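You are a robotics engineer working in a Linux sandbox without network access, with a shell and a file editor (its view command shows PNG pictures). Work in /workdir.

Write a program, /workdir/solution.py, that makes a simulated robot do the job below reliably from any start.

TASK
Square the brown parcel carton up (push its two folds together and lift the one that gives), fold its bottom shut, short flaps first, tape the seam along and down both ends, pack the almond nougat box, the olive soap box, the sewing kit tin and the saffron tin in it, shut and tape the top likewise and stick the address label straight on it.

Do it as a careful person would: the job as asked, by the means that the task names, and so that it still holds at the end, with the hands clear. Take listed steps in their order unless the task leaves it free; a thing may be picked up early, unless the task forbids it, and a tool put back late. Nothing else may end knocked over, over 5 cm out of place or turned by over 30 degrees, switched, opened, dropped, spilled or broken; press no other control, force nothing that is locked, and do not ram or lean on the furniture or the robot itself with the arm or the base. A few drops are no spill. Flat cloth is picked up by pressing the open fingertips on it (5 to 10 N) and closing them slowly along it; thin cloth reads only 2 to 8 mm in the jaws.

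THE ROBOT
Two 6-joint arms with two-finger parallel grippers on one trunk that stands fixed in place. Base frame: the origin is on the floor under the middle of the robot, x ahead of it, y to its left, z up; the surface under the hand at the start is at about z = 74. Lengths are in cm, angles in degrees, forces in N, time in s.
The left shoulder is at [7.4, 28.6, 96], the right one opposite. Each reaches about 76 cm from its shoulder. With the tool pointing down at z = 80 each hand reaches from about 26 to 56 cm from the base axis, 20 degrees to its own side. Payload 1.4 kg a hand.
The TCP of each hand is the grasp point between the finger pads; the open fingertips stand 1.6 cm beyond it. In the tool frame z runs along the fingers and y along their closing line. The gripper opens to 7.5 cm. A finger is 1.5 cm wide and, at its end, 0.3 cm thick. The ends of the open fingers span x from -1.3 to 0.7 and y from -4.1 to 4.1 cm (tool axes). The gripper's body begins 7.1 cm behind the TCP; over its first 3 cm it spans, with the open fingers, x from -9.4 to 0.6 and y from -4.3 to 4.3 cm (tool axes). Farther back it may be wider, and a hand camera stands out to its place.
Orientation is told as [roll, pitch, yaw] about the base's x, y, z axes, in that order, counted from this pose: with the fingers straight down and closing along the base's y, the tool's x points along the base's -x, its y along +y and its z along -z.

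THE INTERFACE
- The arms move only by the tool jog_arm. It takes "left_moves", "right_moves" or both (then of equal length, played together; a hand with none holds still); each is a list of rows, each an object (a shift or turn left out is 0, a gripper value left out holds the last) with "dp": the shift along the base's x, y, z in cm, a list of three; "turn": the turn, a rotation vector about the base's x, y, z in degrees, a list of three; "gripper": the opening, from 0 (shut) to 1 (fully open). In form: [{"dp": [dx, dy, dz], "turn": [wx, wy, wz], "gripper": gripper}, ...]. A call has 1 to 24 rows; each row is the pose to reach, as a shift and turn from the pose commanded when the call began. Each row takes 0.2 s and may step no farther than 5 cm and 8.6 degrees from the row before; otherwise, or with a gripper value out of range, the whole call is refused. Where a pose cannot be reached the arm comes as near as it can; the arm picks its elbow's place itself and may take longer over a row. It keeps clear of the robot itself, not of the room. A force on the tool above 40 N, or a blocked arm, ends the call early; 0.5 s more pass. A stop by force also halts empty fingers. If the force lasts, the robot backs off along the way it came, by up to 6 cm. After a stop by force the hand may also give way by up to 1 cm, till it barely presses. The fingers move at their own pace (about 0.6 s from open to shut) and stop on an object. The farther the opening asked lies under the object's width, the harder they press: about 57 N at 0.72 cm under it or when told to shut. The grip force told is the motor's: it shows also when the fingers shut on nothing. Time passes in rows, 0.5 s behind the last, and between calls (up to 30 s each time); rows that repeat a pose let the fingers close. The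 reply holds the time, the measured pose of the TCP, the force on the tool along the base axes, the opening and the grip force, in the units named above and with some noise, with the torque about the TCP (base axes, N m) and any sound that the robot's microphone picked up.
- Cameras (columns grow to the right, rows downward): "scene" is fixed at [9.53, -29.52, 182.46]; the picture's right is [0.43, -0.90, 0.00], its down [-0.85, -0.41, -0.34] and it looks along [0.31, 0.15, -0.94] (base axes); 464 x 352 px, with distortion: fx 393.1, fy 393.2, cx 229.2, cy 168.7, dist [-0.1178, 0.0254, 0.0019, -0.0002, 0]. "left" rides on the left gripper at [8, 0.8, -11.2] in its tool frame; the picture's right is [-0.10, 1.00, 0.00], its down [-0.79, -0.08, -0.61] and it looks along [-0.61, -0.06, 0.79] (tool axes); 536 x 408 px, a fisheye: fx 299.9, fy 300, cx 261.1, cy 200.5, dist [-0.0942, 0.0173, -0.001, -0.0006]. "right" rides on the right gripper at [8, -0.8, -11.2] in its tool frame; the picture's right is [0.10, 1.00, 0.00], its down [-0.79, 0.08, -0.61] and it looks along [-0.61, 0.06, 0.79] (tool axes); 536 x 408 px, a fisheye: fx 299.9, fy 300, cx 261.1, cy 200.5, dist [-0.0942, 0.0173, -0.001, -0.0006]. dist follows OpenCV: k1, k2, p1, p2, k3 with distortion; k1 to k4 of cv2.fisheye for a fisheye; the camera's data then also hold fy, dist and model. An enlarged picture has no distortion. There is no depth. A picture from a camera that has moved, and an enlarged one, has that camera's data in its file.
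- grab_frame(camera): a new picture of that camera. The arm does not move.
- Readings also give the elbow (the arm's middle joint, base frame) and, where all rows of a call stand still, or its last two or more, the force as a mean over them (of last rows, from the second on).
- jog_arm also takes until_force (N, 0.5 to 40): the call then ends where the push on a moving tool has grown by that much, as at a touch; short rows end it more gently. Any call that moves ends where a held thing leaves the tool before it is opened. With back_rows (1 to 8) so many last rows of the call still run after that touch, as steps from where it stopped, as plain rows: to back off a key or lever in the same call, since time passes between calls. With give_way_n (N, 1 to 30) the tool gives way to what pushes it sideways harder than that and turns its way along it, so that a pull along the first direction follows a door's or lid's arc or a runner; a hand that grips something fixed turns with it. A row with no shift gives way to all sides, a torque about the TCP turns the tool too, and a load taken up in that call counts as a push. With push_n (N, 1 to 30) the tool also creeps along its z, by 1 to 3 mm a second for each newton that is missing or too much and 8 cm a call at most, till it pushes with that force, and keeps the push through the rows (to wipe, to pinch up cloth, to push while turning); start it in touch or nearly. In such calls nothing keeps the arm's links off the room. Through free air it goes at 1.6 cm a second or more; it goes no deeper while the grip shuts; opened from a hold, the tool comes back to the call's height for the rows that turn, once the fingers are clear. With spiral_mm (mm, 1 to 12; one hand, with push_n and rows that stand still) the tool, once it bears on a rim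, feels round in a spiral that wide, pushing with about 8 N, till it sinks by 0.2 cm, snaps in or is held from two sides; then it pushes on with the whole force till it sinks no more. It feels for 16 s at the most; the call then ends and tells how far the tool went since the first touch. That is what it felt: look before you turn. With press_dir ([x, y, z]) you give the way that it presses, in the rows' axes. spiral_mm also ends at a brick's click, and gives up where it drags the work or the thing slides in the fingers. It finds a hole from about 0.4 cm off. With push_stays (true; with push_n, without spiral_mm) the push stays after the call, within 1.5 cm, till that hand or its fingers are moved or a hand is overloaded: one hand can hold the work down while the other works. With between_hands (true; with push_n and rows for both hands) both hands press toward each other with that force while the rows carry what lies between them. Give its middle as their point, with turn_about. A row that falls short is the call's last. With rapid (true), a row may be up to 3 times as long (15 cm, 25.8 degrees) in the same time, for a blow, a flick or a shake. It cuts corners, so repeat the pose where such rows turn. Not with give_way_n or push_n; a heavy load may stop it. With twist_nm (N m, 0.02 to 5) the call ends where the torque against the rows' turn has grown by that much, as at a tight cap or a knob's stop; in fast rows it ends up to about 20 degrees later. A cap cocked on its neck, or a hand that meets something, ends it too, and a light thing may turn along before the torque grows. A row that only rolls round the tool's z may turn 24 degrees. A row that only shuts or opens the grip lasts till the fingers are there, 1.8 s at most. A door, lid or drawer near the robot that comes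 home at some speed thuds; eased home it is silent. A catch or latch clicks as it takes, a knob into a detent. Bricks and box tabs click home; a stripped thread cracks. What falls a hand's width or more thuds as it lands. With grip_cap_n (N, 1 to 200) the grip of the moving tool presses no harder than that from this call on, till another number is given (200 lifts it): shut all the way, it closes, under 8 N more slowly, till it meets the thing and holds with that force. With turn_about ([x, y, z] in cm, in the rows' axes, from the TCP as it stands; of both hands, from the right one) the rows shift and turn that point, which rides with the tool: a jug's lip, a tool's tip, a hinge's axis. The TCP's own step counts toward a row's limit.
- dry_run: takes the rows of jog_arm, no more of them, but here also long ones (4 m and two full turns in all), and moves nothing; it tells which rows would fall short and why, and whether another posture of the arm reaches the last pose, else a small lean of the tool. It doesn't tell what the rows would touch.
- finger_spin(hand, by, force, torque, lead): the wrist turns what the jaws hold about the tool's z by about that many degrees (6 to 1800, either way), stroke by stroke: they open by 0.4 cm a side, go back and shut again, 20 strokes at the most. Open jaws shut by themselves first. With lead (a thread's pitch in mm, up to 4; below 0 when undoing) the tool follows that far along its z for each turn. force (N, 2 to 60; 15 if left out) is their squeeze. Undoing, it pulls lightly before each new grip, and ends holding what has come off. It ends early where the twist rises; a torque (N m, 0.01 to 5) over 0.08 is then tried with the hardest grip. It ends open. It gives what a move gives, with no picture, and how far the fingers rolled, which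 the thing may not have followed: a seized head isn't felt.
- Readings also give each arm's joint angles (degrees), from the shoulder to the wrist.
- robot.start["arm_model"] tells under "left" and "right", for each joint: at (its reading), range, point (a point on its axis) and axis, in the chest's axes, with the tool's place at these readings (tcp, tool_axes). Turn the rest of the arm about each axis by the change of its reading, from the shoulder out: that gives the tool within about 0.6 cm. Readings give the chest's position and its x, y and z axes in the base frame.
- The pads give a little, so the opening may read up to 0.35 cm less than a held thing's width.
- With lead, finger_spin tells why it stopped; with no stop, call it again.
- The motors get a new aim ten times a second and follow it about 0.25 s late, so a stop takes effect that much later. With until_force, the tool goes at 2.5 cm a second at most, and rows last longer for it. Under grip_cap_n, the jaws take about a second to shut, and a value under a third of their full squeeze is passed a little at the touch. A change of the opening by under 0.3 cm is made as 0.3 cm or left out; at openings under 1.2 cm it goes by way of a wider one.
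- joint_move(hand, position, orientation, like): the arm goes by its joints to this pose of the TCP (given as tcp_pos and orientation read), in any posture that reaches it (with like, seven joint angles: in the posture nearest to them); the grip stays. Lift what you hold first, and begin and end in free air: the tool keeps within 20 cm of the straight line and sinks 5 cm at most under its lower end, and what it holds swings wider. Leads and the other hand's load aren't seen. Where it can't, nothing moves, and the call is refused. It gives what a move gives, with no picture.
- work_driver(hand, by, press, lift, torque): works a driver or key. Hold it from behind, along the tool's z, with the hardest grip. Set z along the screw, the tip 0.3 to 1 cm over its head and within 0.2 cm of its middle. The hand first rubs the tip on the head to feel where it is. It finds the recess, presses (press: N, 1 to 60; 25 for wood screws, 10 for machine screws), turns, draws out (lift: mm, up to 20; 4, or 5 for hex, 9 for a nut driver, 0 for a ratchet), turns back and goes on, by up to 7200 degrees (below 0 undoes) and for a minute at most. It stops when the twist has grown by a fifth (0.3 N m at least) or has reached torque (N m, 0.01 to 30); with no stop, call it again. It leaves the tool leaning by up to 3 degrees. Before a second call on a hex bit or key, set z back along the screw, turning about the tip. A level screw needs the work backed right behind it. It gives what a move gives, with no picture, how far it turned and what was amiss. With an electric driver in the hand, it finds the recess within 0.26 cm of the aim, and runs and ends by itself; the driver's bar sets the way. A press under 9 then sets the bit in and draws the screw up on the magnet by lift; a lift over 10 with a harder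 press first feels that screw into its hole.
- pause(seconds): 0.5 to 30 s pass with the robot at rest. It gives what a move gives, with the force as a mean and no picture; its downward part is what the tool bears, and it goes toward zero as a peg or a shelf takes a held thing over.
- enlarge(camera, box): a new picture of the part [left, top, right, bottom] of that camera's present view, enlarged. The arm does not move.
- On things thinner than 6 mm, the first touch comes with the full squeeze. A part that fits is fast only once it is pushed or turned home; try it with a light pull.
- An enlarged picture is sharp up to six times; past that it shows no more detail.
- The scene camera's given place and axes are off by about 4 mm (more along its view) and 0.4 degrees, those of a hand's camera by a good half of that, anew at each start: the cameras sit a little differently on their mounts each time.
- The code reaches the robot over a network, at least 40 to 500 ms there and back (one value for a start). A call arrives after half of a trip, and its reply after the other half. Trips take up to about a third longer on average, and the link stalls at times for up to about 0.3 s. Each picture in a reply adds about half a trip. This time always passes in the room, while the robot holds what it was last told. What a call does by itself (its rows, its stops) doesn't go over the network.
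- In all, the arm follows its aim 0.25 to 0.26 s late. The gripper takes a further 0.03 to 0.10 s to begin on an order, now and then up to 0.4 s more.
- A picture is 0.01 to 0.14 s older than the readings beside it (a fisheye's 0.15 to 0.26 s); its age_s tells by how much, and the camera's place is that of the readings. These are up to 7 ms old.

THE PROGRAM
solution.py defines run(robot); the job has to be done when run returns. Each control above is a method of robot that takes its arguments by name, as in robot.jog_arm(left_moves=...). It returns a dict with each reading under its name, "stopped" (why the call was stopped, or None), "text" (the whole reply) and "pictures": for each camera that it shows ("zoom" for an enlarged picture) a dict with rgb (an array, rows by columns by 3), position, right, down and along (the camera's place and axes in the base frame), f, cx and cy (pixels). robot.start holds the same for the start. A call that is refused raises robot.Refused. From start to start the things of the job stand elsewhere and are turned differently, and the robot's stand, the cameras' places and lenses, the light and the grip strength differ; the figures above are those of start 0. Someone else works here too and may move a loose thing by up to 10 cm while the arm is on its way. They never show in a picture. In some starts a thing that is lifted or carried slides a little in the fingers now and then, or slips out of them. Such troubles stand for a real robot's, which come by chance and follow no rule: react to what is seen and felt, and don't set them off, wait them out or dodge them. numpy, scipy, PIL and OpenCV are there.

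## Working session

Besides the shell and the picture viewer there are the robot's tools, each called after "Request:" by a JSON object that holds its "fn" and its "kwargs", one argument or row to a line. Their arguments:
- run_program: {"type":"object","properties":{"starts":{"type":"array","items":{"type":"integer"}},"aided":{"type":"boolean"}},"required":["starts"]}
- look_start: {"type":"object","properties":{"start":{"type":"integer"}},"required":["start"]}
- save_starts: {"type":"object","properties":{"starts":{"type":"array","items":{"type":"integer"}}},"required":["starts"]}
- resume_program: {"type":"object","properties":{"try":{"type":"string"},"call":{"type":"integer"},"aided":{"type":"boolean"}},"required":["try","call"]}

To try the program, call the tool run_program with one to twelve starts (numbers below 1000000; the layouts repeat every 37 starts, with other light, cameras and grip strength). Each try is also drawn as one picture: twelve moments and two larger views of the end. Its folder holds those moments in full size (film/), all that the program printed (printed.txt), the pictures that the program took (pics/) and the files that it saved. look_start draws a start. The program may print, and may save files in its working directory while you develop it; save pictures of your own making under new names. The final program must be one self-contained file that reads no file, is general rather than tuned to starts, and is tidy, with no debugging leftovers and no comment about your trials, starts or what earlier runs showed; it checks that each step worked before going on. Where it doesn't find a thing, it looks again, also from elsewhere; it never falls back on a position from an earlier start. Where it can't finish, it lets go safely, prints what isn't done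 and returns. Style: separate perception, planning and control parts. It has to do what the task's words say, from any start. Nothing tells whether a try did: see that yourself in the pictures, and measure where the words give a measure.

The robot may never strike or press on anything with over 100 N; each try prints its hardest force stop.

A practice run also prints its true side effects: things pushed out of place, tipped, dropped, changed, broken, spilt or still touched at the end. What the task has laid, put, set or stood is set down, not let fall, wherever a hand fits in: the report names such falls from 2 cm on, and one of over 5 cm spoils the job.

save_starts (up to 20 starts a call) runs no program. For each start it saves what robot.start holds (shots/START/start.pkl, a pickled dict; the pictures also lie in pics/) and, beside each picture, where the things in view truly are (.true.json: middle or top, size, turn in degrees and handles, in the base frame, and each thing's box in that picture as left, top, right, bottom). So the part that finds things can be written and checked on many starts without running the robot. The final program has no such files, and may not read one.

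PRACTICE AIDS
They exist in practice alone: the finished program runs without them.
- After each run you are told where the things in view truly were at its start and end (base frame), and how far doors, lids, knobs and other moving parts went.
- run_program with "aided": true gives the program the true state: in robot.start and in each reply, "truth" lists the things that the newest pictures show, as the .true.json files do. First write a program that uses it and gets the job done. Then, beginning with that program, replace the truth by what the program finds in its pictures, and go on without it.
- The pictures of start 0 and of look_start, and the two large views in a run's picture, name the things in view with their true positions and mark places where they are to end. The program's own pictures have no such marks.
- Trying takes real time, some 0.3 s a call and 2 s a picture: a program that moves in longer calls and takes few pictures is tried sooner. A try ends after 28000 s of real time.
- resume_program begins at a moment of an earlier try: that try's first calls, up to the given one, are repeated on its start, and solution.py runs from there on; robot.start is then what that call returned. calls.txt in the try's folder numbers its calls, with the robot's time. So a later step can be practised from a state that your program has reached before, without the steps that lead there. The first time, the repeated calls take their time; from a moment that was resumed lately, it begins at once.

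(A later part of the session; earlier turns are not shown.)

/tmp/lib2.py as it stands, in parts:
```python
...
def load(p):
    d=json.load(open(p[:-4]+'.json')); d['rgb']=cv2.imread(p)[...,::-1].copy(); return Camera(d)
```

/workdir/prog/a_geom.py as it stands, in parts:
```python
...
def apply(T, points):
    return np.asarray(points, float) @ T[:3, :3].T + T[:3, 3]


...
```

```bash
cd /workdir && cat prog/d_strokes.py
```

```text
def around(room, carton, without=(), balls=None):
    """Obstacles with the carton at another place or folded otherwise."""
    return Obstacles(room.blocks(("carton", *without)) + carton.blocks(without), balls)


def tool_options(yaw=0.0, lean=10.0, side=0.0):
    """Tool orientations as (cost, rotation); the nearer to the one named, the cheaper."""
    return [(abs(dy) / 120 + abs(dl) / 80 + abs(ds) / 80, down(yaw + dy, lean + dl, side + ds))
            for dy in (0, -15, 15, -30, 30, -50, 50, -75, 75) for dl in (0, -15, 15, 30, 45)
            for ds in (0, -10, 10, -25, 25, -45, 45) if abs(side + ds) <= 65 and lean + dl <= 80]


CAMERA_PLACE = vec(8, 0, -11.2)


def viewing(target, distance, bearing, pitch, pan=0.0):
    """TCP pose whose camera sees the target, past the fingertips, from this distance, bearing and pitch."""
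    along = heading(bearing) * cosd(pitch) - EZ * sind(pitch)
    R = down(bearing + pan, 72 - pitch)
    return pose(np.asarray(target, float) - distance * along - R @ CAMERA_PLACE, R)


def plan_viewing(room, hand, target, distance, pitch=65, bearing=None):
    """A pose for looking at the target that the arm can take, from as near this pitch and bearing as may be."""
    obstacles = Obstacles(room.blocks())
    bearing = yaw_of(target - ARM_FOOT[hand]) if bearing is None else bearing
    options = [(abs(turn) / 60 + abs(steeper) / 30 + abs(pan) / 50, (bearing + turn, pitch + steeper, pan))
               for turn in (0, -15, 15, -30, 30, -45, 45) for steeper in (0, -10, 10, -20, -30) for pan in (0, -20, 20, -40, 40)]
    return viewing(target, distance, *best_of(Body(hand, 7.5), options, lambda view: [(viewing(target, distance, *view), obstacles)], 2.5)[0])


def plan_inspection(room, hand, balls, count=7):
    """Poses in postures as unlike as may be, in the order of a short tour, from which a hand's camera sees the flat carton."""
    target, body = room.poses["flat"][:3, 3], Body(hand)
    obstacles = Obstacles(room.blocks() + [span((20, -90, 60), (120, 90, TABLE + 4))], balls)
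    postures = []
    for turn, pitch, distance, roll in itertools.product(range(-90, 91, 15), (42, 55, 70, 84), (27, 34, 43), range(-120, 121, 20)):
        T = viewing(target, distance, yaw_of(target - ARM_FOOT[hand]) + turn, pitch)
        q, spare = joints_for(hand, turn_about(target, target - apply(T, CAMERA_PLACE), roll) @ T)
        if spare > 5 and -40 < q[0] < 95 and abs(q[4] - 90) < 70 and body.room(q, obstacles) > 5:
            postures.append(q)
    if len(postures) < count:
        raise Failure("the flat carton lies out of the arms' reach")
    places, chosen, tour = np.multiply(postures, (2, 2, 2, 1, 1, 0.7)), [0], [joints_for(hand, rest_pose(hand))[0]]
    while len(chosen) < count:
        chosen.append(np.argmax(cdist(places, places[chosen]).min(axis=1)))
    while chosen:
        chosen.sort(key=lambda k: np.abs(postures[k] - tour[-1]).max())
        tour.append(postures[chosen.pop(0)])
    return [arm_frames(hand, q)[-1] for q in tour[1:]]


# --------------------------------------------------------------------------------------
# Squaring the flat carton up
# --------------------------------------------------------------------------------------

def opened(left, angle):
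    """The right fold of a carton that lies with its left fold here and is opened by this angle."""
    return left + vec(0, -24 - 17 * cosd(angle), 17 * sind(angle) + 0.5)


def reaching(hand, point, yaw=0.0, side=0.0, least=6.0):
    """Fingers as nearly down as the arm allows with its fingertips at this point."""
    leans = least + np.arange(0, 54, 2.0)
    spares = [min(reach(hand, tip_at(point, down(yaw, lean, side))), 9.0) for lean in leans]
    return down(yaw, leans[np.argmax(spares)], side)


def squeezing(left, right, force, yaw=0.0, leans=(0, 0), down_forces=(2, 0)):
    """Commands that push the folds at these points together."""
    way, commands = unit(right - left), {}
    for hand, fold, lean, bearing in zip(HANDS, (left, right), leans, down_forces):
        point = fold + 0.4 * MIRROR[hand] * way
        T = tip_at(point, reaching(hand, point, yaw, MIRROR[hand] * lean))
        commands[hand] = pressing(hand, T, -MIRROR[hand] * force * way - bearing * EZ, point)
    return commands


def beside_folds(flat, offset, z):
    """Poses with the fingertips just outside the flat carton's folds, off their middles by offset."""
    left = apply(flat, (offset, FLAT / 2 + 1.3, z))
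    return squeezing(left, left - (FLAT + 2.6) * flat[:3, 1], 0, yaw_of(flat[:3, 0]), down_forces=(0, 0))


def plan_fold_hold(room, flat):
    """How far off the middle of the folds the fingers find most room."""
    obstacles = Obstacles(room.blocks(("table", "flat")))
    return max((0, -1.5, 1.5, -3, 3), key=lambda offset: -abs(offset) / 6 + min(1.0, *(
        margin(Body(hand), [(T, obstacles)]) for hand, T in beside_folds(flat, offset, 0).items())))


def unfolding(left, angle, force):
    """Commands that follow the carton as it opens; the right hand ends by pressing its corner over."""
    right = opened(left, angle)
    way = unit(right - left)
    behind = left + 0.4 * EY + np.interp(angle, (35, 50), (0, 1.3)) * EZ
    R = reaching("right", right, 0, np.interp(angle, (28, 50, 100, 150), (-8, 3, -35, -35)), 8 + min(angle, 100) / 10)
    return {"left": pressing("left", tip_at(behind, reaching("left", behind, 0, -np.interp(angle, (40, 100), (29, 48)))),
                             force * way - np.interp(angle, (30, 40), (1.5, 0)) * EZ, behind),
            "right": pressing("right", pose(right - R @ vec(-0.3, 0.6, 0), R),
                              -force * way - np.interp(angle, (80, 100), (0, 3)) * EZ, right)}


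def squaring_places(room):
    """Where the left fold lies while the carton is popped open, and while it is pressed over."""
    obstacles = Obstacles(room.blocks(("table", "flat")))

    def rating(x, y, outline):
        section = np.vstack([np.linspace(a, b, 6) for a, b in zip(outline, outline[1:])])
        balls = np.array([(x + dx, y + dy, TABLE + z, 0) for dy, z in section for dx in np.linspace(-13.5, 13.5, 7)])
        return min(obstacles.gap(balls), 2.5) - max(room.near_edge + 6 - x, 0)

    xs, ys = np.arange(34.0, 50), np.arange(-12.0, 24)
    over, popping = [(12, 12), (0, 0), (-24, 0), (-34, 12)], [(9, 5), (4, 0), (0, 0), (-24, 0), (-42, 6)]
    x, end = max(itertools.product(xs, ys), key=lambda p: rating(*p, over) - abs(p[0] - 43) / 8 - abs(p[1] - 12) / 15)
    start = max(ys[ys < end + 9], key=lambda y: rating(x, y, popping) - abs(y - 18) / 15)
    return vec(x, start, TABLE), vec(x, end, TABLE)


# --------------------------------------------------------------------------------------
# Moving the carton
# --------------------------------------------------------------------------------------

def glide(carton, place, count):
    """The carton on its way to another place, always just on the table."""
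    return [carton.moved(between) for between in np.linspace(carton.place, place, count)]


def flap_hold(carton, slant, along, flip, tip=0.0, off=0.0):
    """TCP pose at the far upper flap; the hand may slant along the flap and tip outward from it."""
    R = rot(EY, tip) @ tool_axes(-cosd(slant) * EZ - sind(slant) * EY, flip * EX)
    return carton.flap_frame("far", 0) @ pose((0, along, FLAP - 2.3 - max(tip, 0) / 30 + off), R)


def plan_carry(room, cartons):
    """The hand that holds the far flap, and its poses before, at and after these placings of the carton."""
    obstacles = [around(room, carton) for carton in cartons]
    tilts = [carton.place[3] for carton in cartons]

    def poses(grip, first, last):
        tips = [max(first + tilts[0] - tilt, 0) + last * max(tilt / 30 - 2, 0) for tilt in tilts]
        return ([flap_hold(cartons[0], *grip, tips[0], 6.5)] + [flap_hold(c, *grip, tip) for c, tip in zip(cartons, tips)]
                + [flap_hold(cartons[-1], *grip, last, 6.0)])

    options = [(abs(slant) / 150 + abs(along) / 12 + first / 150 - last / 40, ((slant, along, flip), first, last))
               for slant in range(-60, 61, 10) for along in (0, 3, -3) for flip in (1, -1)
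               for first in ((12, 24, 36) if tilts[0] < 45 else (0,)) for last in (0, -12)]
    choice, _ = best_of(Body("right", 6.0), options,
                        lambda choice: list(zip(poses(*choice), [obstacles[0], *obstacles, obstacles[-1]])), 1.4)
    return poses(*choice)


def end_hold(hand, R, middle, yaw, force, out=0.0):
    """Command that sets the shut fingertips on an end wall. The hand turns half as far as the carton."""
    inward = MIRROR[hand] * heading(yaw + 90)
    point = middle - inward * (LONG / 2 + 0.1 + out)
    return pressing(hand, touching(point, rot(EZ, yaw / 2) @ R, inward), force * inward + 0.04 * force * EZ, point)


def plan_end_holds(room, stations):
    """A function for both hands' commands that hold the carton by its ends at these (middle, carton) stations."""
    obstacles = [around(room, carton) for _, carton in stations]
    axes = {hand: best_of(Body(hand, tips=False), tool_options(0, 10, MIRROR[hand] * 55), lambda R: [
        (end_hold(hand, R, middle, carton.yaw, 0, out), each)
        for (middle, carton), each in zip(stations, obstacles) for out in (0, 3)], 1.2)[0] for hand in HANDS}
    return lambda *station: {hand: end_hold(hand, axes[hand], *station) for hand in HANDS}


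def outline(carton):
    """Balls along the edges of the carton's walls and flaps."""
    return np.vstack([placed(T, np.array([(0, a * half[1], b * half[2], 0) for a in np.linspace(-1, 1, 7) for b in (-1, 1)]))
                      for T, half in carton.blocks()])


def free_place(room, carton, room_wanted):
    """The place near this carton's that leaves it this much room on the table."""
    obstacles, balls = Obstacles(room.blocks(("table", "carton"))), outline(carton)

    def rating(shift):
        overhang = max(room.near_edge + 9 - carton.place[0] - shift[0], 0)
        return min(obstacles.gap(balls + vec(*shift, 0, 0)), room_wanted) - overhang - np.hypot(*shift) / 5

    return carton.place + vec(*max(itertools.product(range(-6, 7), repeat=2), key=rating), 0, 0)


# --------------------------------------------------------------------------------------
# Folding flaps
# --------------------------------------------------------------------------------------

def crease_force(side, angle, rest=-5.0):
    """The force near a flap's tip that bends it to this angle, if left alone it stands at rest."""
    torque = np.interp(angle, (12, 90), (2.1, 2.45)) * (LONG + SHORT - SIDES[side][1])
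    return torque * np.clip((angle - rest) / (17 if rest < 10 else 28), 0, 1) / np.interp(angle, (50, 100), (7.2, 6.3))


def pointing(carton, side, turn, skew, lean):
    """Tool orientation at a flap: turned about the fingers, skewed along the crease and leaning inward."""
    inward = -carton.outward(side)
    return rot(np.cross(inward, EZ), lean) @ rot(inward, skew) @ down(yaw_of(inward) + turn)


def creasing(carton, hand, side, style, angle, force=0.0, low=False):
    """Command to press on a flap at this angle, near its tip or low. The style is an early and a late pointing."""
    early, late = np.reshape(style, (2, 3))
    turn, skew, lean = early + np.interp(angle, (15, 85), (0, 1)) * (late - early)
    lean -= np.interp(angle, (90, 150), (0, max(lean - 12, 0)))
    frame = carton.flap_frame(side, angle)
    point = apply(frame, (CARD / 2, 0, 4.0 if low else np.interp(angle, (50, 100), (7.2, 6.3))))
    T = touching(point, pointing(carton, side, turn, skew, lean), -frame[:3, 0])
    return pressing(hand, T, -force * frame[:3, 0] + 0.3 * (0 < angle < 80) * frame[:3, 2], point)


def plan_creasing(room, sides, first, last):
    """A style for each hand with which the two fold their flaps from one angle to the other."""
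    carton = room.carton
    stations = [(first, False), (max(first, 5), first < 10), (15, False)] + [(a, False) for a in np.linspace(50, last, 4)]
    blocks = [room.blocks(sides.values() if angle > 0 else ()) for angle, _ in stations]

    def cost(hand, style):
        flank = apply(inv(carton.flap_frame(sides[hand], 5)) @ creasing(carton, hand, sides[hand], 2 * style, 5, 0, True),
                      finger_balls(0, False)[:, :3])
        rubs = np.maximum(0.3 - flank[flank[:, 2] < FLAP + 1, 0], 0).max(initial=0)
        return abs(style[0]) / 200 + abs(style[1]) / 90 + (45 - style[2]) / 120 + 2 * rubs

    styles = list(itertools.product(range(-100, 101, 20), (0, -12, 12, -25, 25, -40, 40), (45, 35, 22)))
    options, plans = {hand: [(cost(hand, style), style) for style in styles] for hand in HANDS}, []
    for order in (HANDS, HANDS[::-1]):
        beyond = -2.5 * SIDES[sides[order[0]]][0]
        parting = placed(carton.T, np.array([(*beyond + along * np.cross(beyond, EZ) + (TOP + up) * EZ, 0)
                                             for along in range(-3, 4) for up in range(6, 21, 2)]))
        chosen, least, balls = {}, 99.0, [parting] * len(stations)
        for hand in order:
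            def poses(style, share):
                return [creasing(carton, hand, sides[hand], style, angle, share * crease_force(sides[hand], angle), low)
                        for angle, low in stations]

            def stroke(style, part):
                return list(zip(poses(style, 0.25), obstacles))[part] + list(zip(poses(style, 1), fellows))[part]

            body, obstacles = Body(hand, tips=False), [Obstacles(each) for each in blocks]
            fellows = [Obstacles(room.things["table"], each) for each in balls]
            early = best_of(body, options[hand], lambda style: stroke(2 * style, slice(3)))[0]
            lates = [(abs(turn) / 250 + abs(turn - early[0]) / 300 + abs(skew) / 90 + abs(35 - lean) / 150, early + (turn, skew, lean))
                     for turn in range(early[0] - 60, early[0] + 61, 20) for skew in (0, -12, 12, -25, 25) for lean in (45, 35, 15, 0)]
            chosen[hand], spare = best_of(body, lates, lambda style: stroke(style, slice(3, None)))
            least, balls = min(least, spare + (hand == order[0])), [body.at(T) for T in poses(chosen[hand], 1)]
        plans.append((least, chosen))
    return max(plans, key=lambda plan: plan[0])[1]


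def twisting(carton, hand, side, grip, angle, torque=0.0, off=0.0):
    """Command to pinch a flap and turn it in. The grip is (slant, along, lever, flip)."""
    slant, along, lever, flip = grip
    frame = carton.flap_frame(side, angle)
    out, on, up = frame[:3, :3].T
    T = pose(apply(frame, (0, along, lever)), tool_axes(sind(slant) * on - cosd(slant) * up, flip * out)) @ pose((0, 0, -off))
    return exerting(hand, T, [(torque * out, frame[:3, 3]), (-torque * out, frame[:3, 3] + up), (-torque / 20 * EZ, frame[:3, 3])])


def plan_twisting(room, hand, side, last, balls):
    """The grip on a flap that keeps the hand clear of the room and of the other arm."""
    stations = [(angle, off, around(room, room.carton.folded(**{side: angle}), (), balls))
                for angle, off in ((0, 5), (0, 0), (30, 0), (last, 0), (0.6 * last, 5))]
    width = LONG + SHORT - SIDES[side][1]
    options = [(abs(slant) / 200 + abs(share) / 3 + abs(6.5 - lever) / 3, (slant, share * width, lever, flip))
               for slant in (*range(-90, -39, 10), *range(-35, 36, 5), *range(40, 91, 10))
               for share in (0, -0.12, 0.12, -0.24, 0.24, -0.35, 0.35) for lever in (7, 6, 5) for flip in (1, -1)
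               if FLAP - lever + 1.6 * cosd(slant) > 3]
    return best_of(Body(hand, 3.6), options, lambda grip: [
        (twisting(room.carton, hand, side, grip, angle, off=off), obstacles) for angle, off, obstacles in stations], 1.7)[0]


def holding(carton, style, force=0.0):
    """Command for the left hand to keep the left short flap under the long ones."""
    frame = carton.flap_frame("left", 100)
    return pushing("left", apply(frame, (CARD / 2, 0, style[3])), pointing(carton, "left", *style[:3]), -frame[:3, 0], force)


def plan_holding(room, last):
    """The style of that hold which leaves most room to the long flaps as they are turned in."""
    stages = [around(room, room.carton.folded(near=angle, far=angle), ("left", "right")) for angle in (0, 30, last)]
    options = [(abs(turn) / 200 + abs(skew) / 100 + abs(lean - 35) / 100 + (6 - lever) / 8, (turn, skew, lean, lever))
               for turn in range(-60, 61, 15) for skew in (0, -10, 10) for lean in (10, 20, 35, 45, 55) for lever in (6, 4.5)]
    return best_of(Body("left", tips=False), options, lambda style: [(holding(room.carton, style), each) for each in stages])[0]


# --------------------------------------------------------------------------------------
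# Taping. The tape runs along the carton's -y: up the first wall, over the top, down the last wall
# --------------------------------------------------------------------------------------

UPRIGHT_GRIP = pose((-9.6, -1.3, 0.2), rot(EY, -6))


def at_handle(point, yaw, lean=0.0, force=0.0):
    """Command for the left hand at the gun's handle, leaning at least this far and bearing this force."""
    return pressing("left", pose(point, reaching("left", point - EZ, yaw, 0, lean)), force * EZ)


# Stations of the roller: (along, drop below the top, face, the gun's tilt, force, distance off the surface)
FIRST_WALL, ON_TOP, LAST_WALL = -90, 0, 90
OVER_FIRST, ABOVE_FIRST = (-END - 1, 0, ON_TOP, -5, 0, 7), (-END, -3, FIRST_WALL, -43, 0, 2.5)
BEFORE_FIRST, ON_FIRST = (-END, 5.5, FIRST_WALL, -44, 0, 2.5), (-END, 5.5, FIRST_WALL, -44, 5)
UP_FIRST_WALL = [(-END, 0.5, FIRST_WALL, -43, 5), (-END, -1, FIRST_WALL, -42, 4.5), (-END, -2.8, FIRST_WALL, -38, 3)]
ONTO_TOP, MIDWAY = (1.5 - END, 0, ON_TOP, -33), (-3, 0, ON_TOP, -22, 6)
SECOND_HALF = [(3, 0, ON_TOP, 5, 6), (9, 0, ON_TOP, 36, 6), (END - 0.7, 0, ON_TOP, 45, 5)]
OFF_TOP = [(END, 0, ON_TOP, 47, 0, 0.5), (END, -1.5, LAST_WALL, 47, 0, 2)]
BEFORE_LAST = (END, 3.2, LAST_WALL, 47, 0, 2)
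DOWN_LAST_WALL = [(END, 3.2, LAST_WALL, 47, 5), (END, 0.9, LAST_WALL, 47, 5), (END, 5.5, LAST_WALL, 47, 5)]
CUT = [(END, 5, LAST_WALL, 26, 4), (END, 4, LAST_WALL, 28, 0, 2.5), (END, -9, LAST_WALL, 15, 0, 2.5)]
FIRST_LEG = [OVER_FIRST, BEFORE_FIRST, ON_FIRST, UP_FIRST_WALL[-1], (*ONTO_TOP, 6), MIDWAY]
LAST_LEG = [MIDWAY, *SECOND_HALF, OFF_TOP[-1], BEFORE_LAST, DOWN_LAST_WALL[-1], CUT[-1]]


def seam_station(carton, along, drop, face, tilt, force=0.0, off=0.0):
    """Gun pose with the roller on the seam's line, and the force with which it presses there."""
    ahead = -carton.T[:3, 1]
    normal = cosd(face) * EZ + sind(face) * ahead
    centre = apply(carton.T, (0, -along, TOP - drop)) + (ROLLER_RADIUS + off) * normal
    x, y = -cosd(tilt) * EZ - sind(tilt) * ahead, -cosd(tilt) * ahead + sind(tilt) * EZ
    return pose(centre, np.column_stack([x, y, np.cross(x, y)])) @ pose(-ROLLER), -force * normal


def rolling(carton, grip, *station):
    """Command for the left hand, which holds the gun with this grip, to press the roller on at a station."""
    gun, push = seam_station(carton, *station)
    return exerting("left", gun @ grip, [(GUN_WEIGHT * EZ, apply(gun, GUN_MIDDLE)), (push, apply(gun, ROLLER))])


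def seam_hold(carton, along, style, force=0.0, off=0.0):
    """Command for the open right hand to press both long flaps down."""
    turn, lean = style
    R = rot(carton.T[:3, 0], lean) @ down(carton.yaw + 90 + turn)
    return pushing("right", apply(carton.T, (0, -along, TOP + off)), R, -EZ, force)


def edge_hold(carton, along, R, force=0.0, off=0.0):
    """Command for the shut right hand to hold the carton down beside the tape."""
    return pushing("right", apply(carton.T, (SHORT / 2 - 2, -along, TOP + off)), R, -EZ, force)


def gun_arm(grip):
    return Body("left", HANDLE_WIDTH, placed(inv(grip), GUN_BODY), tips=False)


def gun_sweep(carton, grip, stations):
    """Balls of the left arm and the gun at these stations, and of the arm as it is commanded there."""
    gun, bare = gun_arm(grip), Body("left", HANDLE_WIDTH)
    return np.vstack([gun.at(seam_station(carton, *station)[0] @ grip) for station in stations]
                     + [bare.at(rolling(carton, grip, *station)) for station in stations])


def plan_taping(room, carton, grip):
    """How the right hand holds the shut carton for the first and for the last leg of the tape."""
    first, last = (Obstacles(room.blocks(("carton",)), gun_sweep(carton, grip, leg)) for leg in (FIRST_LEG, LAST_LEG))
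    options = [(abs(along - 3) / 8 + abs(lean - 30) / 80 + abs(turn) / 400, (along, (turn, lean)))
               for along in (1, 3, 5, 7) for lean in (0, 15, 30, 45) for turn in (0, 180)]
    seam = best_of(Body("right", 7.5), options, lambda hold: [
        (seam_hold(carton, *hold, force, off), first) for force, off in ((0, 8), (0, 0), (12, 0))])[0]
    options = [(cost + abs(along) / 12, (along, R)) for along in (0, -4, 4, 7) for cost, R in tool_options(20, 20, 45)]
    edge = best_of(Body("right"), options, lambda hold: [
        (edge_hold(carton, *hold, force, off), last) for force, off in ((0, 3), (0, 0), (12, 0))])[0]
    return seam, edge


class Workplace:
    """Rates places at which the carton, with its lower flaps as given, could be folded and taped."""

    def __init__(self, room, lower):
        gripping = block(room.poses["gun"] @ pose(HANDLE + 14 * EZ), (20, 11, 20))
        self.standing = Obstacles(room.blocks(("table", "carton")) + [gripping])
        self.taping, self.arm = Obstacles(room.blocks(("carton", "gun"))), gun_arm(UPRIGHT_GRIP)
        self.edges, self.lower = outline(Carton((0, 0, 0, 90), 60, lower)), lower

    def spares(self, place):
        """The room (cm) that is left in each of several respects."""
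        ends = (BEFORE_FIRST, ON_FIRST, ABOVE_FIRST, OFF_TOP[-1], BEFORE_LAST, DOWN_LAST_WALL[-1], CUT[-1])
        yield self.standing.gap(placed(level(*place[:2], 0, place[2]), self.edges)) - 0.5
        carton = Carton(place, 90, self.lower)
        for station in ends:
            yield margin(self.arm, [(seam_station(carton, *station)[0] @ UPRIGHT_GRIP, self.taping)]) - 0.5
            yield reach("left", rolling(carton, UPRIGHT_GRIP, *station)) / 3
        if self.lower:
            yield 1 + min(reach("right", T) for T in stowing(carton, *SLOTS[SEWING])) / 4
        sweep = gun_sweep(carton, UPRIGHT_GRIP, (SECOND_HALF[-1], *ends[3:6]))
        yield max(arms_gap(sweep, Body("right").at(edge_hold(carton, *hold, 12)))
                  for hold in ((-4, down(35, 25, 65)), (4, down(35, 25, 65)), (7, down(35, 40, 45))))


def work_spot(room, lower):
    """Where the carton, with its lower flaps as given, has most room to be folded and taped."""
    spares = Workplace(room, lower).spares

    def cost(place):
        x, y, yaw, _ = place
        overhang = max(room.near_edge + 13 - x, 0)
        return overhang / 3 + abs(x - 42) / 8 + max(x - 44, 0) / 8 + abs(y - 2) / 20 + abs(yaw + 46) / 40

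    score, best = -99.0, None
    for place in sorted(itertools.product(range(37, 50), range(-10, 13), range(-61, -30, 3), [90]), key=cost):
        rating = 1.5 - cost(place)
        if rating <= score:
            break
        for spare in spares(place):
            rating = min(rating, spare - cost(place))
            if rating <= score:
                break
        if rating > score:
            score, best = rating, vec(*place)
    return best


# --------------------------------------------------------------------------------------
# Packing: two stacks, which leave the right short flap room to be folded well over
# --------------------------------------------------------------------------------------

# Where the hand lets go in the carton (across, along, above the floor, lean), and how far off its middle it may hold the good
SLOTS = {NOUGAT: (-4.0, 1.7, 0, 16), SOAP: (3.8, 1.7, 0, 16), SEWING: (-3.8, 1.9, 2.6, 15), SAFFRON: (3.7, 1.7, 3.4, 15)}
HOLDS = {NOUGAT: (0, -1, -2, -3), SOAP: (0, 1, -1, -2), SEWING: (0, -1, -2), SAFFRON: (0, -1)}


def good_grip(good, size, along, lean, turn=0.0, tilt=0.0):
    """TCP pose at a good, off its middle by along; the hand may be turned against it and tilted sideways."""
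    frame = good @ pose((0, 0, 2.0 - size[2] / 2), rot(EZ, 180 * (abs(turn) > 90))) @ pose((0, along, 0))
    return frame @ pose(R=rot(EZ, wrap(turn, 180)) @ rot(EY, tilt) @ down(90, lean))


def stowing(carton, across, along, height, lean):
    """TCP poses above, on the way to and at a slot. The hand enters amid the flaps, tilted away from the wall."""
    amid = 0.17 * lean - 0.9
    return [carton.T @ pose((x, y, z + 3.35 - WALL / 2), rot(EY, -14 * np.sign(across)) @ down(90, tipped))
            for x, y, z, tipped in ((0.4 * across, 2, 20.5, 28), (0.4 * across, amid, 12, lean),
                                    (0.7 * across, amid, 6 + height / 2, lean), (across, along, 3.5 + height * 0.7, lean),
                                    (across, along, height, lean))]


def plan_fetching(room, name):
    """Poses above and at a good with a grip that suits its slot."""
    size, good, obstacles = GOODS[name], room.poses[name], Obstacles(room.blocks((name, "table")))
    options = [(rank / 8 + abs(more) / 40 + abs(tilt) / 25 + abs(wrap(turn, 180)) / 40, (along, SLOTS[name][3] + more, turn, tilt))
               for rank, along in enumerate(HOLDS[name]) for more in (0, 10, -10, -18, 20, 30)
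               for turn in (0, 180, 25, -25, 155, -155) for tilt in (0, -12, 12)]

    def fetching(choice):
        return [shifted(good_grip(good, size, *choice), up * EZ) for up in (6.5, 0)]

    return fetching(best_of(Body("right", 7.5), options, lambda choice: [(T, obstacles) for T in fetching(choice)], 1.0)[0])


# --------------------------------------------------------------------------------------
# Labelling
# --------------------------------------------------------------------------------------

def label_grip(label, turn, flip, pitch, twist=0.0):
    """TCP pose with the jaws above and below the label's free end, from its right side by turn."""
    R = rot(EY, pitch) @ rot(EX, -twist) @ tool_axes(heading(turn), flip * EZ)
    return label @ tip_at((1.5 - LABEL[0] / 2, -1.5 * sind(turn), 0), R)


def label_place(carton, side):
    """Where the label is to lie: on a long flap, along the seam."""
    return carton.T @ pose((side * (SHORT - LABEL[1] - 1.6) / 2, 0, TOP + CARD), rot(EZ, -90))


def laying(place, turn, flip, pitch, twist, height):
    """TCP pose with the label's far end at its place and the pinched end this high."""
    length = LABEL[0] - 1.5
    ahead = length - math.sqrt(length ** 2 - min(height, 7) ** 2)
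    return label_grip(place @ pose((ahead, 0, height)), turn, flip, pitch, twist)


def plan_labelling(room):
    """A grip (turn, flip) on the label, the hand's tilt at the feeder, and the flap and the tilt for laying it."""
    label, body, obstacles, plans = room.poses["label"], Body("left", 4.5), Obstacles(room.blocks()), []
    for grip in itertools.product((0, 20, 35, 50, 65), (1, -1)):
        options = [(pitch / 45 + abs(twist) / 30, (pitch, twist)) for pitch in (0, 10, 20, 30, 40) for twist in (0, 10, 20)]
        tilt, first = best_of(body, options, lambda tilt: [
            (shifted(label_grip(label, *grip, *tilt), up * EZ - back * label[:3, 0]), obstacles) for up, back in ((0.5, 2), (0.5, 4), (11, 0))], 1.0)
        options = [(abs(pitch - 30) / 60 + abs(twist) / 20 + side / 10, (side, pitch, twist))
                   for side in (-1, 1) for pitch in (20, 30, 40, 50) for twist in (0, 10)]
        lay, last = best_of(Body("left", 1.0, tips=False), options, lambda lay: [
            (laying(label_place(room.carton, lay[0]), *grip, *lay[1:], height), obstacles) for height in (9, 1.2)], 0.8)
        plans.append((min(first, 1.0) + 3 * min(last, 0.2) - tilt[0] / 45 - tilt[1] / 30 - grip[0] / 200, grip, tilt, lay))
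    return max(plans)[1:]


def smoothing(place, R, x, y, force=0.0, off=0.0):
    """Command for the shut right hand to press on the label at this point of it."""
    return pushing("right", apply(place, (x, y, off)), R, -EZ, force)


def plan_smoothing(room, place, balls):
    """The right hand's orientation for pressing the label on while the left hand still holds its end."""
    beside, alone = Obstacles(room.blocks(), balls), Obstacles(room.blocks())
    return best_of(Body("right", tips=False), tool_options(20, 15, 25), lambda R: [
        (smoothing(place, R, 9, 0, 0, 6), beside), (smoothing(place, R, 3.5, 0), beside),
        (smoothing(place, R, -4.5, 3), alone), (smoothing(place, R, -4.5, -3), alone)], 1.0)[0]
```

```bash
cd /workdir && cp tools/lib.py /tmp/lib.py; cat tools/tr.py; export OMP_NUM_THREADS=1 OPENBLAS_NUM_THREADS=1; python3 tools/tr.py 138_start41 63 111 | cut -c1-200
```

```text
exec(open('/tmp/lib.py').read())
# tr.py run first last [hands] [c]
run=sorted(glob.glob(f'/workdir/runs/{sys.argv[1]}'+('' if 'start' in sys.argv[1] else '*')))[-1]; TR=pickle.load(open(run+'/trace.pkl','rb'))
hs=[h for h in HANDS if h[0] in (sys.argv[4] if len(sys.argv)>4 else 'lr')]
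for e in TR:
    if int(sys.argv[2])<=e['n']<=int(sys.argv[3]):
        C=np.eye(4)
        if len(sys.argv)>5: C=shifted(inv(Carton(*e['room']['carton']).T),-5.05*EZ)
        s=f"[{e['n']}] t{e['t']:.0f} {e['phase'].split('/')[-1][:10]}"
        for h in hs:
            T,A=C@e['at'][h],C@e['aim'][h]; f=lambda v:','.join(f'{x:.1f}' for x in v); g=lambda v:','.join(f'{x:.0f}' for x in v)
            s+=f" | {h[0]} tip {f(apply(T,(-.3,0,1.6)))} cmd {f(apply(A,(-.3,0,1.6)))} z({f(T[:3,2])}) F {g(C[:3,:3]@e['F'][h])} o{e['opening'][h]}"
        print(s)
[63] t131 pop | l tip 41.1,5.2,74.0 cmd 40.9,5.3,73.3 z(0.1,-0.0,-1.0) F 0,1,4 o0.0 | r tip 28.9,-37.7,73.8 cmd 28.8,-37.6,73.3 z(0.1,-0.0,-1.0) F -1,1,9 o0.0
[64] t133 pop | l tip 40.6,3.7,74.1 cmd 39.6,-1.3,74.5 z(0.1,-0.0,-1.0) F -3,13,0 o0.0 | r tip 28.9,-35.9,73.9 cmd 29.7,-32.6,74.3 z(0.1,0.1,-1.0) F -3,-8,1 o0.0
[65] t135 pop | l tip 45.6,2.2,74.1 cmd 44.6,-3.1,74.5 z(0.1,-0.0,-1.0) F -0,10,1 o0.0 | r tip 34.2,-37.2,76.6 cmd 34.9,-33.8,77.8 z(0.2,0.2,-1.0) F -2,-7,-0 o0.0
[66] t139 pop | l tip 46.0,-1.3,74.3 cmd 45.0,-6.1,76.5 z(0.1,-0.5,-0.9) F 1,9,-2 o0.0 | r tip 44.6,-41.5,81.0 cmd 43.8,-37.8,81.2 z(0.1,0.3,-1.0) F -2,-6,1 o0.0
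[67] t140 pop | l tip 45.7,-1.9,74.4 cmd 45.0,-8.7,78.8 z(0.1,-0.5,-0.9) F 3,12,0 o0.0 | r tip 44.6,-41.8,81.2 cmd 43.0,-34.9,81.5 z(0.1,0.2,-1.0) F 1,-14,2 o0.0
[68] t141 pop | l tip 45.7,-2.1,74.5 cmd 44.7,-10.7,80.7 z(0.1,-0.5,-0.9) F 2,16,-0 o0.0 | r tip 44.6,-41.8,81.1 cmd 42.6,-32.7,80.7 z(0.1,-0.0,-1.0) F 1,-17,3 o0.0
[69] t143 pop | l tip 45.7,-1.4,74.2 cmd 45.7,-1.4,74.2 z(0.1,-0.5,-0.8) F 0,2,0 o0.0 | r tip 45.2,-42.8,81.2 cmd 45.2,-42.8,81.2 z(0.1,-0.2,-1.0) F -1,0,0 o0.0
[70] t144 square_up | l tip 45.5,-1.8,79.0 cmd 45.7,-1.4,79.2 z(0.1,-0.5,-0.8) F 0,-0,-1 o0.0 | r tip 44.6,-41.9,85.6 cmd 45.2,-42.8,86.2 z(0.1,-0.2,-1.0) F -1,-1,-1 o0.0
[72] t146 travel | l tip 42.5,0.3,81.4 cmd 42.5,1.0,81.0 z(0.1,-0.0,-1.0) F -2,3,-0 o0.0 | r tip 42.2,-42.9,81.1 cmd 42.4,-43.6,81.0 z(0.1,0.0,-1.0) F 0,0,1 o0.0
[73] t148 true_up | l tip 42.5,0.9,81.0 cmd 42.5,1.0,81.0 z(0.1,-0.0,-1.0) F 2,-2,1 o0.0 | r tip 42.5,-43.6,80.9 cmd 42.4,-43.6,81.0 z(0.1,0.0,-1.0) F -2,-1,0 o0.0
[75] t149 travel | l tip 42.5,0.9,81.0 cmd 42.5,1.0,81.0 z(0.1,-0.0,-1.0) F 2,0,1 o0.0 | r tip 42.5,-43.5,80.9 cmd 42.4,-43.6,81.0 z(0.1,0.0,-1.0) F -0,-1,1 o0.0
[76] t151 pop | l tip 42.6,0.8,74.0 cmd 42.5,1.0,73.3 z(0.1,-0.0,-1.0) F 1,-1,4 o0.0 | r tip 42.8,-43.6,73.9 cmd 42.4,-43.6,73.3 z(0.1,-0.0,-1.0) F -2,0,6 o0.0
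[77] t153 pop | l tip 42.5,-1.0,74.1 cmd 43.2,-6.6,75.2 z(0.1,-0.0,-1.0) F -2,10,2 o0.0 | r tip 42.7,-42.6,73.9 cmd 40.8,-37.1,73.6 z(0.1,0.1,-1.0) F -1,-10,2 o0.0
[78] t154 pop | l tip 42.4,-0.8,74.2 cmd 43.2,-6.7,75.4 z(0.1,-0.0,-1.0) F 2,8,2 o0.0 | r tip 42.3,-41.4,76.7 cmd 41.1,-37.1,77.7 z(0.1,0.3,-0.9) F -2,-6,-0 o0.0
[79] t158 pop | l tip 42.5,-1.1,74.2 cmd 42.3,-6.0,76.7 z(0.1,-0.5,-0.9) F 1,9,2 o0.0 | r tip 41.4,-40.6,80.5 cmd 40.7,-38.1,81.5 z(0.1,0.4,-0.9) F -0,-5,1 o0.0
[80] t159 pop | l tip 42.6,-1.8,74.3 cmd 42.4,-8.6,79.0 z(0.1,-0.5,-0.9) F -3,14,2 o0.0 | r tip 41.5,-41.4,80.8 cmd 39.9,-35.2,81.6 z(0.1,0.2,-1.0) F -2,-15,3 o0.0
[81] t160 pop | l tip 42.6,-1.9,74.4 cmd 42.2,-10.5,80.9 z(0.1,-0.5,-0.9) F 2,16,2 o0.0 | r tip 41.7,-41.8,80.9 cmd 39.4,-33.1,80.8 z(0.1,0.0,-1.0) F -2,-21,4 o0.0
[82] t161 pop | l tip 42.6,-2.0,74.5 cmd 41.8,-11.3,82.3 z(0.1,-0.5,-0.8) F 2,20,-0 o0.0 | r tip 41.9,-42.1,80.9 cmd 39.4,-31.8,80.0 z(0.1,-0.1,-1.0) F 1,-24,5 o0.0
[83] t162 pop | l tip 42.6,-2.1,74.6 cmd 41.2,-11.5,83.3 z(0.1,-0.6,-0.8) F 6,22,1 o0.0 | r tip 42.1,-42.1,81.0 cmd 39.2,-30.5,79.6 z(0.1,-0.2,-1.0) F -2,-27,6 o0.0
[84] t164 pop | l tip 42.6,-2.0,74.6 cmd 40.5,-11.4,84.1 z(0.1,-0.7,-0.7) F 2,24,-1 o0.0 | r tip 42.4,-42.1,81.0 cmd 39.1,-29.2,79.2 z(0.1,-0.2,-1.0) F -1,-29,6 o0.0
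[85] t165 pop | l tip 42.6,-1.9,74.7 cmd 39.8,-11.3,84.7 z(0.1,-0.7,-0.7) F 1,26,-2 o0.0 | r tip 42.4,-41.8,81.1 cmd 38.6,-27.7,79.3 z(0.1,-0.2,-1.0) F -2,-31,7 o0.0
[86] t166 pop | l tip 42.6,-2.0,74.7 cmd 39.2,-11.6,85.5 z(0.1,-0.7,-0.7) F 0,30,-1 o0.0 | r tip 42.5,-41.7,81.0 cmd 38.0,-26.3,79.5 z(0.1,-0.2,-1.0) F -0,-33,8 o0.0
[87] t167 square_up | l tip 42.6,-1.1,74.2 cmd 42.6,-1.1,74.2 z(0.1,-0.7,-0.7) F -1,1,-1 o0.0 | r tip 42.9,-42.4,81.5 cmd 42.9,-42.4,81.5 z(0.1,-0.3,-0.9) F 1,1,-0 o0.0
[89] t170 travel | l tip 42.4,0.7,81.7 cmd 42.2,1.4,81.0 z(0.1,-0.0,-1.0) F -2,1,0 o0.0 | r tip 41.8,-42.5,80.6 cmd 42.2,-43.2,81.0 z(0.1,0.1,-1.0) F -1,1,1 o0.0
[90] t171 true_up | l tip 42.3,1.3,81.2 cmd 42.2,1.4,81.0 z(0.1,0.0,-1.0) F 1,-0,1 o0.0 | r tip 42.1,-43.3,80.9 cmd 42.2,-43.2,81.0 z(0.1,0.0,-1.0) F 1,-0,0 o0.0
[92] t172 travel | l tip 42.3,1.3,81.2 cmd 42.2,1.4,81.0 z(0.1,0.0,-1.0) F 0,-0,0 o0.0 | r tip 42.1,-43.3,80.9 cmd 42.2,-43.2,81.0 z(0.1,0.0,-1.0) F 0,-1,0 o0.0
[93] t174 pop | l tip 42.2,1.2,74.0 cmd 42.2,1.4,73.3 z(0.1,0.0,-1.0) F 2,0,3 o0.0 | r tip 42.6,-43.5,74.9 cmd 42.2,-43.2,73.3 z(0.1,-0.0,-1.0) F -2,1,8 o0.0
[94] t176 pop | l tip 42.7,-0.8,74.2 cmd 42.7,-0.8,74.2 z(0.1,-0.0,-1.0) F -3,3,-0 o0.0 | r tip 42.7,-42.9,75.9 cmd 42.7,-42.9,75.9 z(0.1,0.0,-1.0) F -4,1,4 o0.0
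[95] t178 pop | l tip 43.2,-4.7,74.8 cmd 43.1,-6.2,75.4 z(0.1,-0.2,-1.0) F 0,0,-1 o0.0 | r tip 40.5,-36.7,76.9 cmd 40.9,-36.8,77.9 z(0.0,0.5,-0.8) F -3,1,0 o0.0
[96] t180 square_up | l tip 43.4,-4.6,79.3 cmd 43.2,-4.7,79.8 z(0.1,-0.2,-1.0) F -4,3,-1 o0.0 | r tip 40.2,-36.5,80.7 cmd 40.5,-36.7,81.9 z(0.0,0.5,-0.8) F 1,1,-0 o0.0
[98] t182 travel | l tip 41.8,-2.2,81.2 cmd 41.3,-2.2,81.0 z(0.1,-0.0,-1.0) F -1,1,-0 o0.0 | r tip 40.5,-46.4,80.1 cmd 40.6,-46.8,81.0 z(0.1,0.0,-1.0) F 2,-1,-0 o0.0
[99] t183 true_up | l tip 41.8,-2.2,81.2 cmd 41.3,-2.2,81.0 z(0.1,-0.0,-1.0) F -1,2,1 o0.0 | r tip 40.5,-46.9,80.9 cmd 40.6,-46.8,81.0 z(0.1,-0.0,-1.0) F 1,1,0 o0.0
[101] t184 travel | l tip 41.8,-2.2,81.2 cmd 41.3,-2.2,81.0 z(0.1,-0.0,-1.0) F -2,1,0 o0.0 | r tip 40.5,-46.9,80.9 cmd 40.6,-46.8,81.0 z(0.1,-0.0,-1.0) F 2,-0,-2 o0.0
[102] t186 pop | l tip 41.8,-2.2,74.1 cmd 41.3,-2.2,73.3 z(0.1,-0.0,-1.0) F 2,0,3 o0.0 | r tip 40.7,-47.3,73.9 cmd 40.6,-46.8,73.3 z(0.1,-0.0,-1.0) F -0,1,3 o0.0
[103] t188 pop | l tip 41.6,-4.1,74.2 cmd 41.8,-9.9,75.3 z(0.1,-0.0,-1.0) F -3,10,2 o0.0 | r tip 40.6,-45.6,74.1 cmd 38.9,-40.1,73.6 z(0.1,0.1,-1.0) F -2,-7,0 o0.0
[104] t190 pop | l tip 41.6,-4.1,74.2 cmd 41.9,-10.0,75.5 z(0.1,-0.0,-1.0) F -2,9,1 o0.0 | r tip 40.2,-44.7,77.3 cmd 39.5,-40.4,78.1 z(0.1,0.5,-0.9) F -1,-6,1 o0.0
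[105] t193 pop | l tip 42.2,-2.9,74.3 cmd 42.3,-6.0,76.7 z(0.1,-0.5,-0.8) F 3,4,-0 o0.0 | r tip 41.5,-42.8,80.8 cmd 40.9,-38.3,81.8 z(0.1,0.5,-0.9) F -1,-8,0 o0.0
[106] t195 pop | l tip 42.2,-3.1,74.4 cmd 42.4,-8.6,79.0 z(0.1,-0.5,-0.8) F 2,10,-2 o0.0 | r tip 41.7,-42.9,81.5 cmd 39.9,-35.2,81.6 z(0.1,0.1,-1.0) F 2,-15,4 o0.0
[107] t196 pop | l tip 42.4,-2.9,74.5 cmd 42.2,-10.5,80.9 z(0.1,-0.5,-0.8) F -0,16,-2 o0.0 | r tip 42.0,-42.7,81.5 cmd 39.4,-33.1,80.8 z(0.1,-0.0,-1.0) F 2,-18,4 o0.0
[108] t197 pop | l tip 42.5,-2.7,74.5 cmd 41.8,-11.3,82.3 z(0.1,-0.6,-0.8) F -1,20,-2 o0.0 | r tip 42.2,-42.7,81.4 cmd 39.4,-31.8,80.0 z(0.1,-0.2,-1.0) F 2,-23,3 o0.0
[109] t199 pop | l tip 42.6,-1.7,74.2 cmd 42.6,-1.7,74.2 z(0.1,-0.6,-0.8) F -1,4,2 o0.0 | r tip 42.8,-43.4,81.8 cmd 42.8,-43.4,81.8 z(0.1,-0.3,-1.0) F -1,-1,0 o0.0
[110] t200 square_up | l tip 42.6,-1.7,78.9 cmd 42.6,-1.7,79.2 z(0.1,-0.6,-0.8) F 0,0,-1 o0.0 | r tip 42.2,-42.3,85.9 cmd 42.8,-43.4,86.8 z(0.1,-0.2,-1.0) F 0,-1,-0 o0.0
```

```bash
cd /workdir && export OMP_NUM_THREADS=1 OPENBLAS_NUM_THREADS=1; cat > /tmp/pops.py <<'E'
exec(open('/tmp/lib.py').read())
for run in sorted(glob.glob('/workdir/runs/1[23][0-9]_start*')):
    try: TR=pickle.load(open(run+'/trace.pkl','rb'))
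    except Exception: continue
    P=[e for e in TR if e['phase'].endswith('pop')]
    if not P: continue
    tries=[[P[0]]]
    for a,b in zip(P,P[1:]):
        if b['n']>a['n']+1: tries.append([])
        tries[-1].append(b)
    tip=lambda e,h: apply(e['at'][h],(-.3,0,1.6))
    s=''
    for t in tries:
        e=t[-1]; f=t[min(3,len(t)-1)]
        s+=f" | n{len(t)} L {tip(f,'left')[0]:.0f},{tip(f,'left')[1]:.0f} spans "+' '.join(f"{np.linalg.norm(tip(x,'left')-tip(x,'right')):.1f}" for x in t[3:])+f" lz {tip(e,'left')[2]:.1f}"
    print(run.split('/')[-1],s[:230])
E
python3 /tmp/pops.py
```

```text
130_start0  | n4 L 41,9 spans 39.3 lz 74.4
130_start22  | n4 L 41,4 spans 38.7 lz 75.1
130_start4  | n3 L 44,-8 spans  lz 78.1
130_start7  | n4 L 42,10 spans 38.5 lz 74.8
130_start8  | n4 L 42,1 spans 39.1 lz 74.8
130_start9  | n5 L 43,4 spans 40.1 38.8 lz 74.9
131_start17  | n1 L 45,9 spans  lz 74.2 | n1 L 46,6 spans  lz 74.4 | n1 L 46,6 spans  lz 74.4 | n1 L 44,4 spans  lz 75.0 | n1 L 44,4 spans  lz 75.1 | n1 L 44,4 spans  lz 75.1 | n1 L 44,3 spans  lz 75.2 | n1 L 44,3 spans  lz 75.3 | n1 L 44,3 s
131_start22  | n1 L 36,14 spans  lz 74.2 | n1 L 36,11 spans  lz 74.4 | n1 L 36,11 spans  lz 74.4 | n1 L 40,6 spans  lz 74.7 | n1 L 41,5 spans  lz 74.9 | n1 L 41,4 spans  lz 75.1
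131_start31  | n1 L 58,6 spans  lz 74.1 | n1 L 57,4 spans  lz 74.1 | n1 L 57,4 spans  lz 74.1 | n1 L 44,1 spans  lz 74.1 | n1 L 44,1 spans  lz 74.2 | n1 L 44,0 spans  lz 74.2 | n1 L 44,0 spans  lz 74.4
131_start4  | n1 L 41,5 spans  lz 74.3 | n1 L 40,3 spans  lz 74.4 | n1 L 40,3 spans  lz 74.4 | n1 L 44,-6 spans  lz 75.9 | n1 L 42,-2 spans  lz 76.3 | n1 L 41,-2 spans  lz 75.2 | n1 L 42,-2 spans  lz 75.9 | n1 L 41,-2 spans  lz 74.7 | n1 L 4
131_start7  | n1 L 46,18 spans  lz 74.1 | n1 L 46,16 spans  lz 74.2 | n1 L 46,16 spans  lz 74.2 | n1 L 44,11 spans  lz 74.6 | n1 L 44,11 spans  lz 74.6 | n1 L 44,10 spans  lz 74.7
131_start8  | n1 L 48,11 spans  lz 74.0 | n1 L 48,9 spans  lz 74.1 | n1 L 48,9 spans  lz 74.1 | n1 L 45,3 spans  lz 74.5 | n1 L 44,2 spans  lz 74.6 | n1 L 44,1 spans  lz 74.7
131_start9  | n1 L 45,12 spans  lz 74.1 | n1 L 45,10 spans  lz 74.4 | n1 L 45,10 spans  lz 74.4 | n1 L 45,4 spans  lz 74.5 | n1 L 45,3 spans  lz 74.6 | n1 L 45,3 spans  lz 74.7 | n1 L 45,2 spans  lz 74.8
132_start16  | n8 L 43,16 spans 40.4 40.2 40.0 39.9 38.7 lz 74.5
132_start17  | n9 L 44,4 spans 40.1 39.7 39.4 39.2 38.9 37.7 lz 75.5
132_start2  | n7 L 43,20 spans 40.3 40.0 39.8 38.6 lz 74.2
132_start22  | n6 L 40,6 spans 40.3 40.0 38.7 lz 75.1
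132_start31  | n8 L 44,1 spans 39.9 39.7 39.8 39.9 38.7 lz 74.5
132_start35  | n7 L 45,18 spans 40.5 40.1 39.4 38.6 lz 74.5
132_start36  | n6 L 43,-1 spans 40.7 40.3 39.0 lz 74.3
132_start4  | n7 L 45,-2 spans 39.2 38.9 38.7 37.9 lz 75.6
132_start7  | n6 L 44,11 spans 40.0 39.7 38.5 lz 74.8
132_start9  | n7 L 45,4 spans 40.8 40.4 40.1 38.7 lz 74.7
133_start2  | n7 L 43,20 spans 40.3 40.1 39.9 38.6 lz 74.2
133_start22  | n6 L 40,6 spans 40.4 39.9 38.7 lz 75.0
133_start31  | n8 L 44,1 spans 39.9 39.8 39.8 39.4 38.6 lz 74.5
133_start33  | n6 L 42,14 spans 40.8 40.5 39.3 lz 74.2
133_start35  | n7 L 45,18 spans 40.4 40.1 39.9 38.6 lz 74.6
133_start36  | n6 L 43,-1 spans 40.7 40.3 39.1 lz 74.3
133_start41  | n8 L 45,-2 spans 39.2 38.9 38.8 38.8 39.6 lz 75.3 | n3 L 41,-3 spans  lz 74.5 | n3 L 41,-0 spans  lz 74.5 | n3 L 41,1 spans  lz 74.6
133_start44  | n6 L 44,11 spans 40.1 39.7 38.5 lz 74.8
133_start47  | n6 L 45,16 spans 40.0 39.6 38.4 lz 74.6
133_start53  | n8 L 43,16 spans 40.4 40.2 40.0 39.9 38.8 lz 74.6
133_start54  | n8 L 44,4 spans 40.1 39.7 39.3 39.2 38.1 lz 75.4
133_start9  | n7 L 45,4 spans 40.8 40.5 40.1 38.8 lz 74.7
134_start35  | n6 L 45,18 spans 40.4 40.1 39.0 lz 74.6
134_start41  | n7 L 46,-4 spans 39.1 38.8 38.7 37.5 lz 75.7
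134_start44  | n6 L 44,11 spans 40.1 39.7 38.6 lz 74.8
134_start54  | n9 L 44,4 spans 40.1 39.7 39.4 39.3 39.1 38.1 lz 75.6
136_start35  | n7 L 45,18 spans 40.7 40.4 40.2 39.2 lz 74.5
136_start39  | n7 L 43,20 spans 40.9 40.6 40.1 39.0 lz 74.4
136_start41  | n2 L 26,27 spans  lz 103.6 | n2 L 26,28 spans  lz 104.4 | n2 L 26,27 spans  lz 104.6 | n2 L 26,27 spans  lz 104.6
136_start44  | n8 L 44,12 spans 40.6 40.3 40.1 39.5 38.7 lz 74.9
136_start47  | n7 L 44,16 spans 40.7 40.4 40.1 39.0 lz 74.3
136_start54  | n8 L 43,4 spans 40.6 40.3 40.0 39.9 38.6 lz 75.2
136_start59  | n7 L 41,5 spans 40.7 40.4 40.1 38.9 lz 74.8
138_start35  | n7 L 45,18 spans 40.7 40.4 40.2 39.1 lz 74.4
138_start41  | n7 L 46,-1 spans 40.7 40.4 40.3 42.0 lz 74.2 | n11 L 42,-1 spans 40.1 40.2 40.4 40.7 40.5 40.6 40.4 40.3 lz 74.7 | n3 L 43,-5 spans  lz 74.8 | n8 L 42,-3 spans 40.4 40.5 40.4 40.5 42.4 lz 74.2
138_start47  | n7 L 44,16 spans 40.7 40.4 40.2 38.7 lz 74.4
138_start52  | n9 L 41,5 spans 40.8 40.4 40.3 39.8 39.5 38.9 lz 74.7
138_start54  | n7 L 43,4 spans 40.5 40.2 39.9 38.7 lz 74.7
138_start59  | n7 L 42,5 spans 40.6 40.2 40.0 38.8 lz 74.7
```

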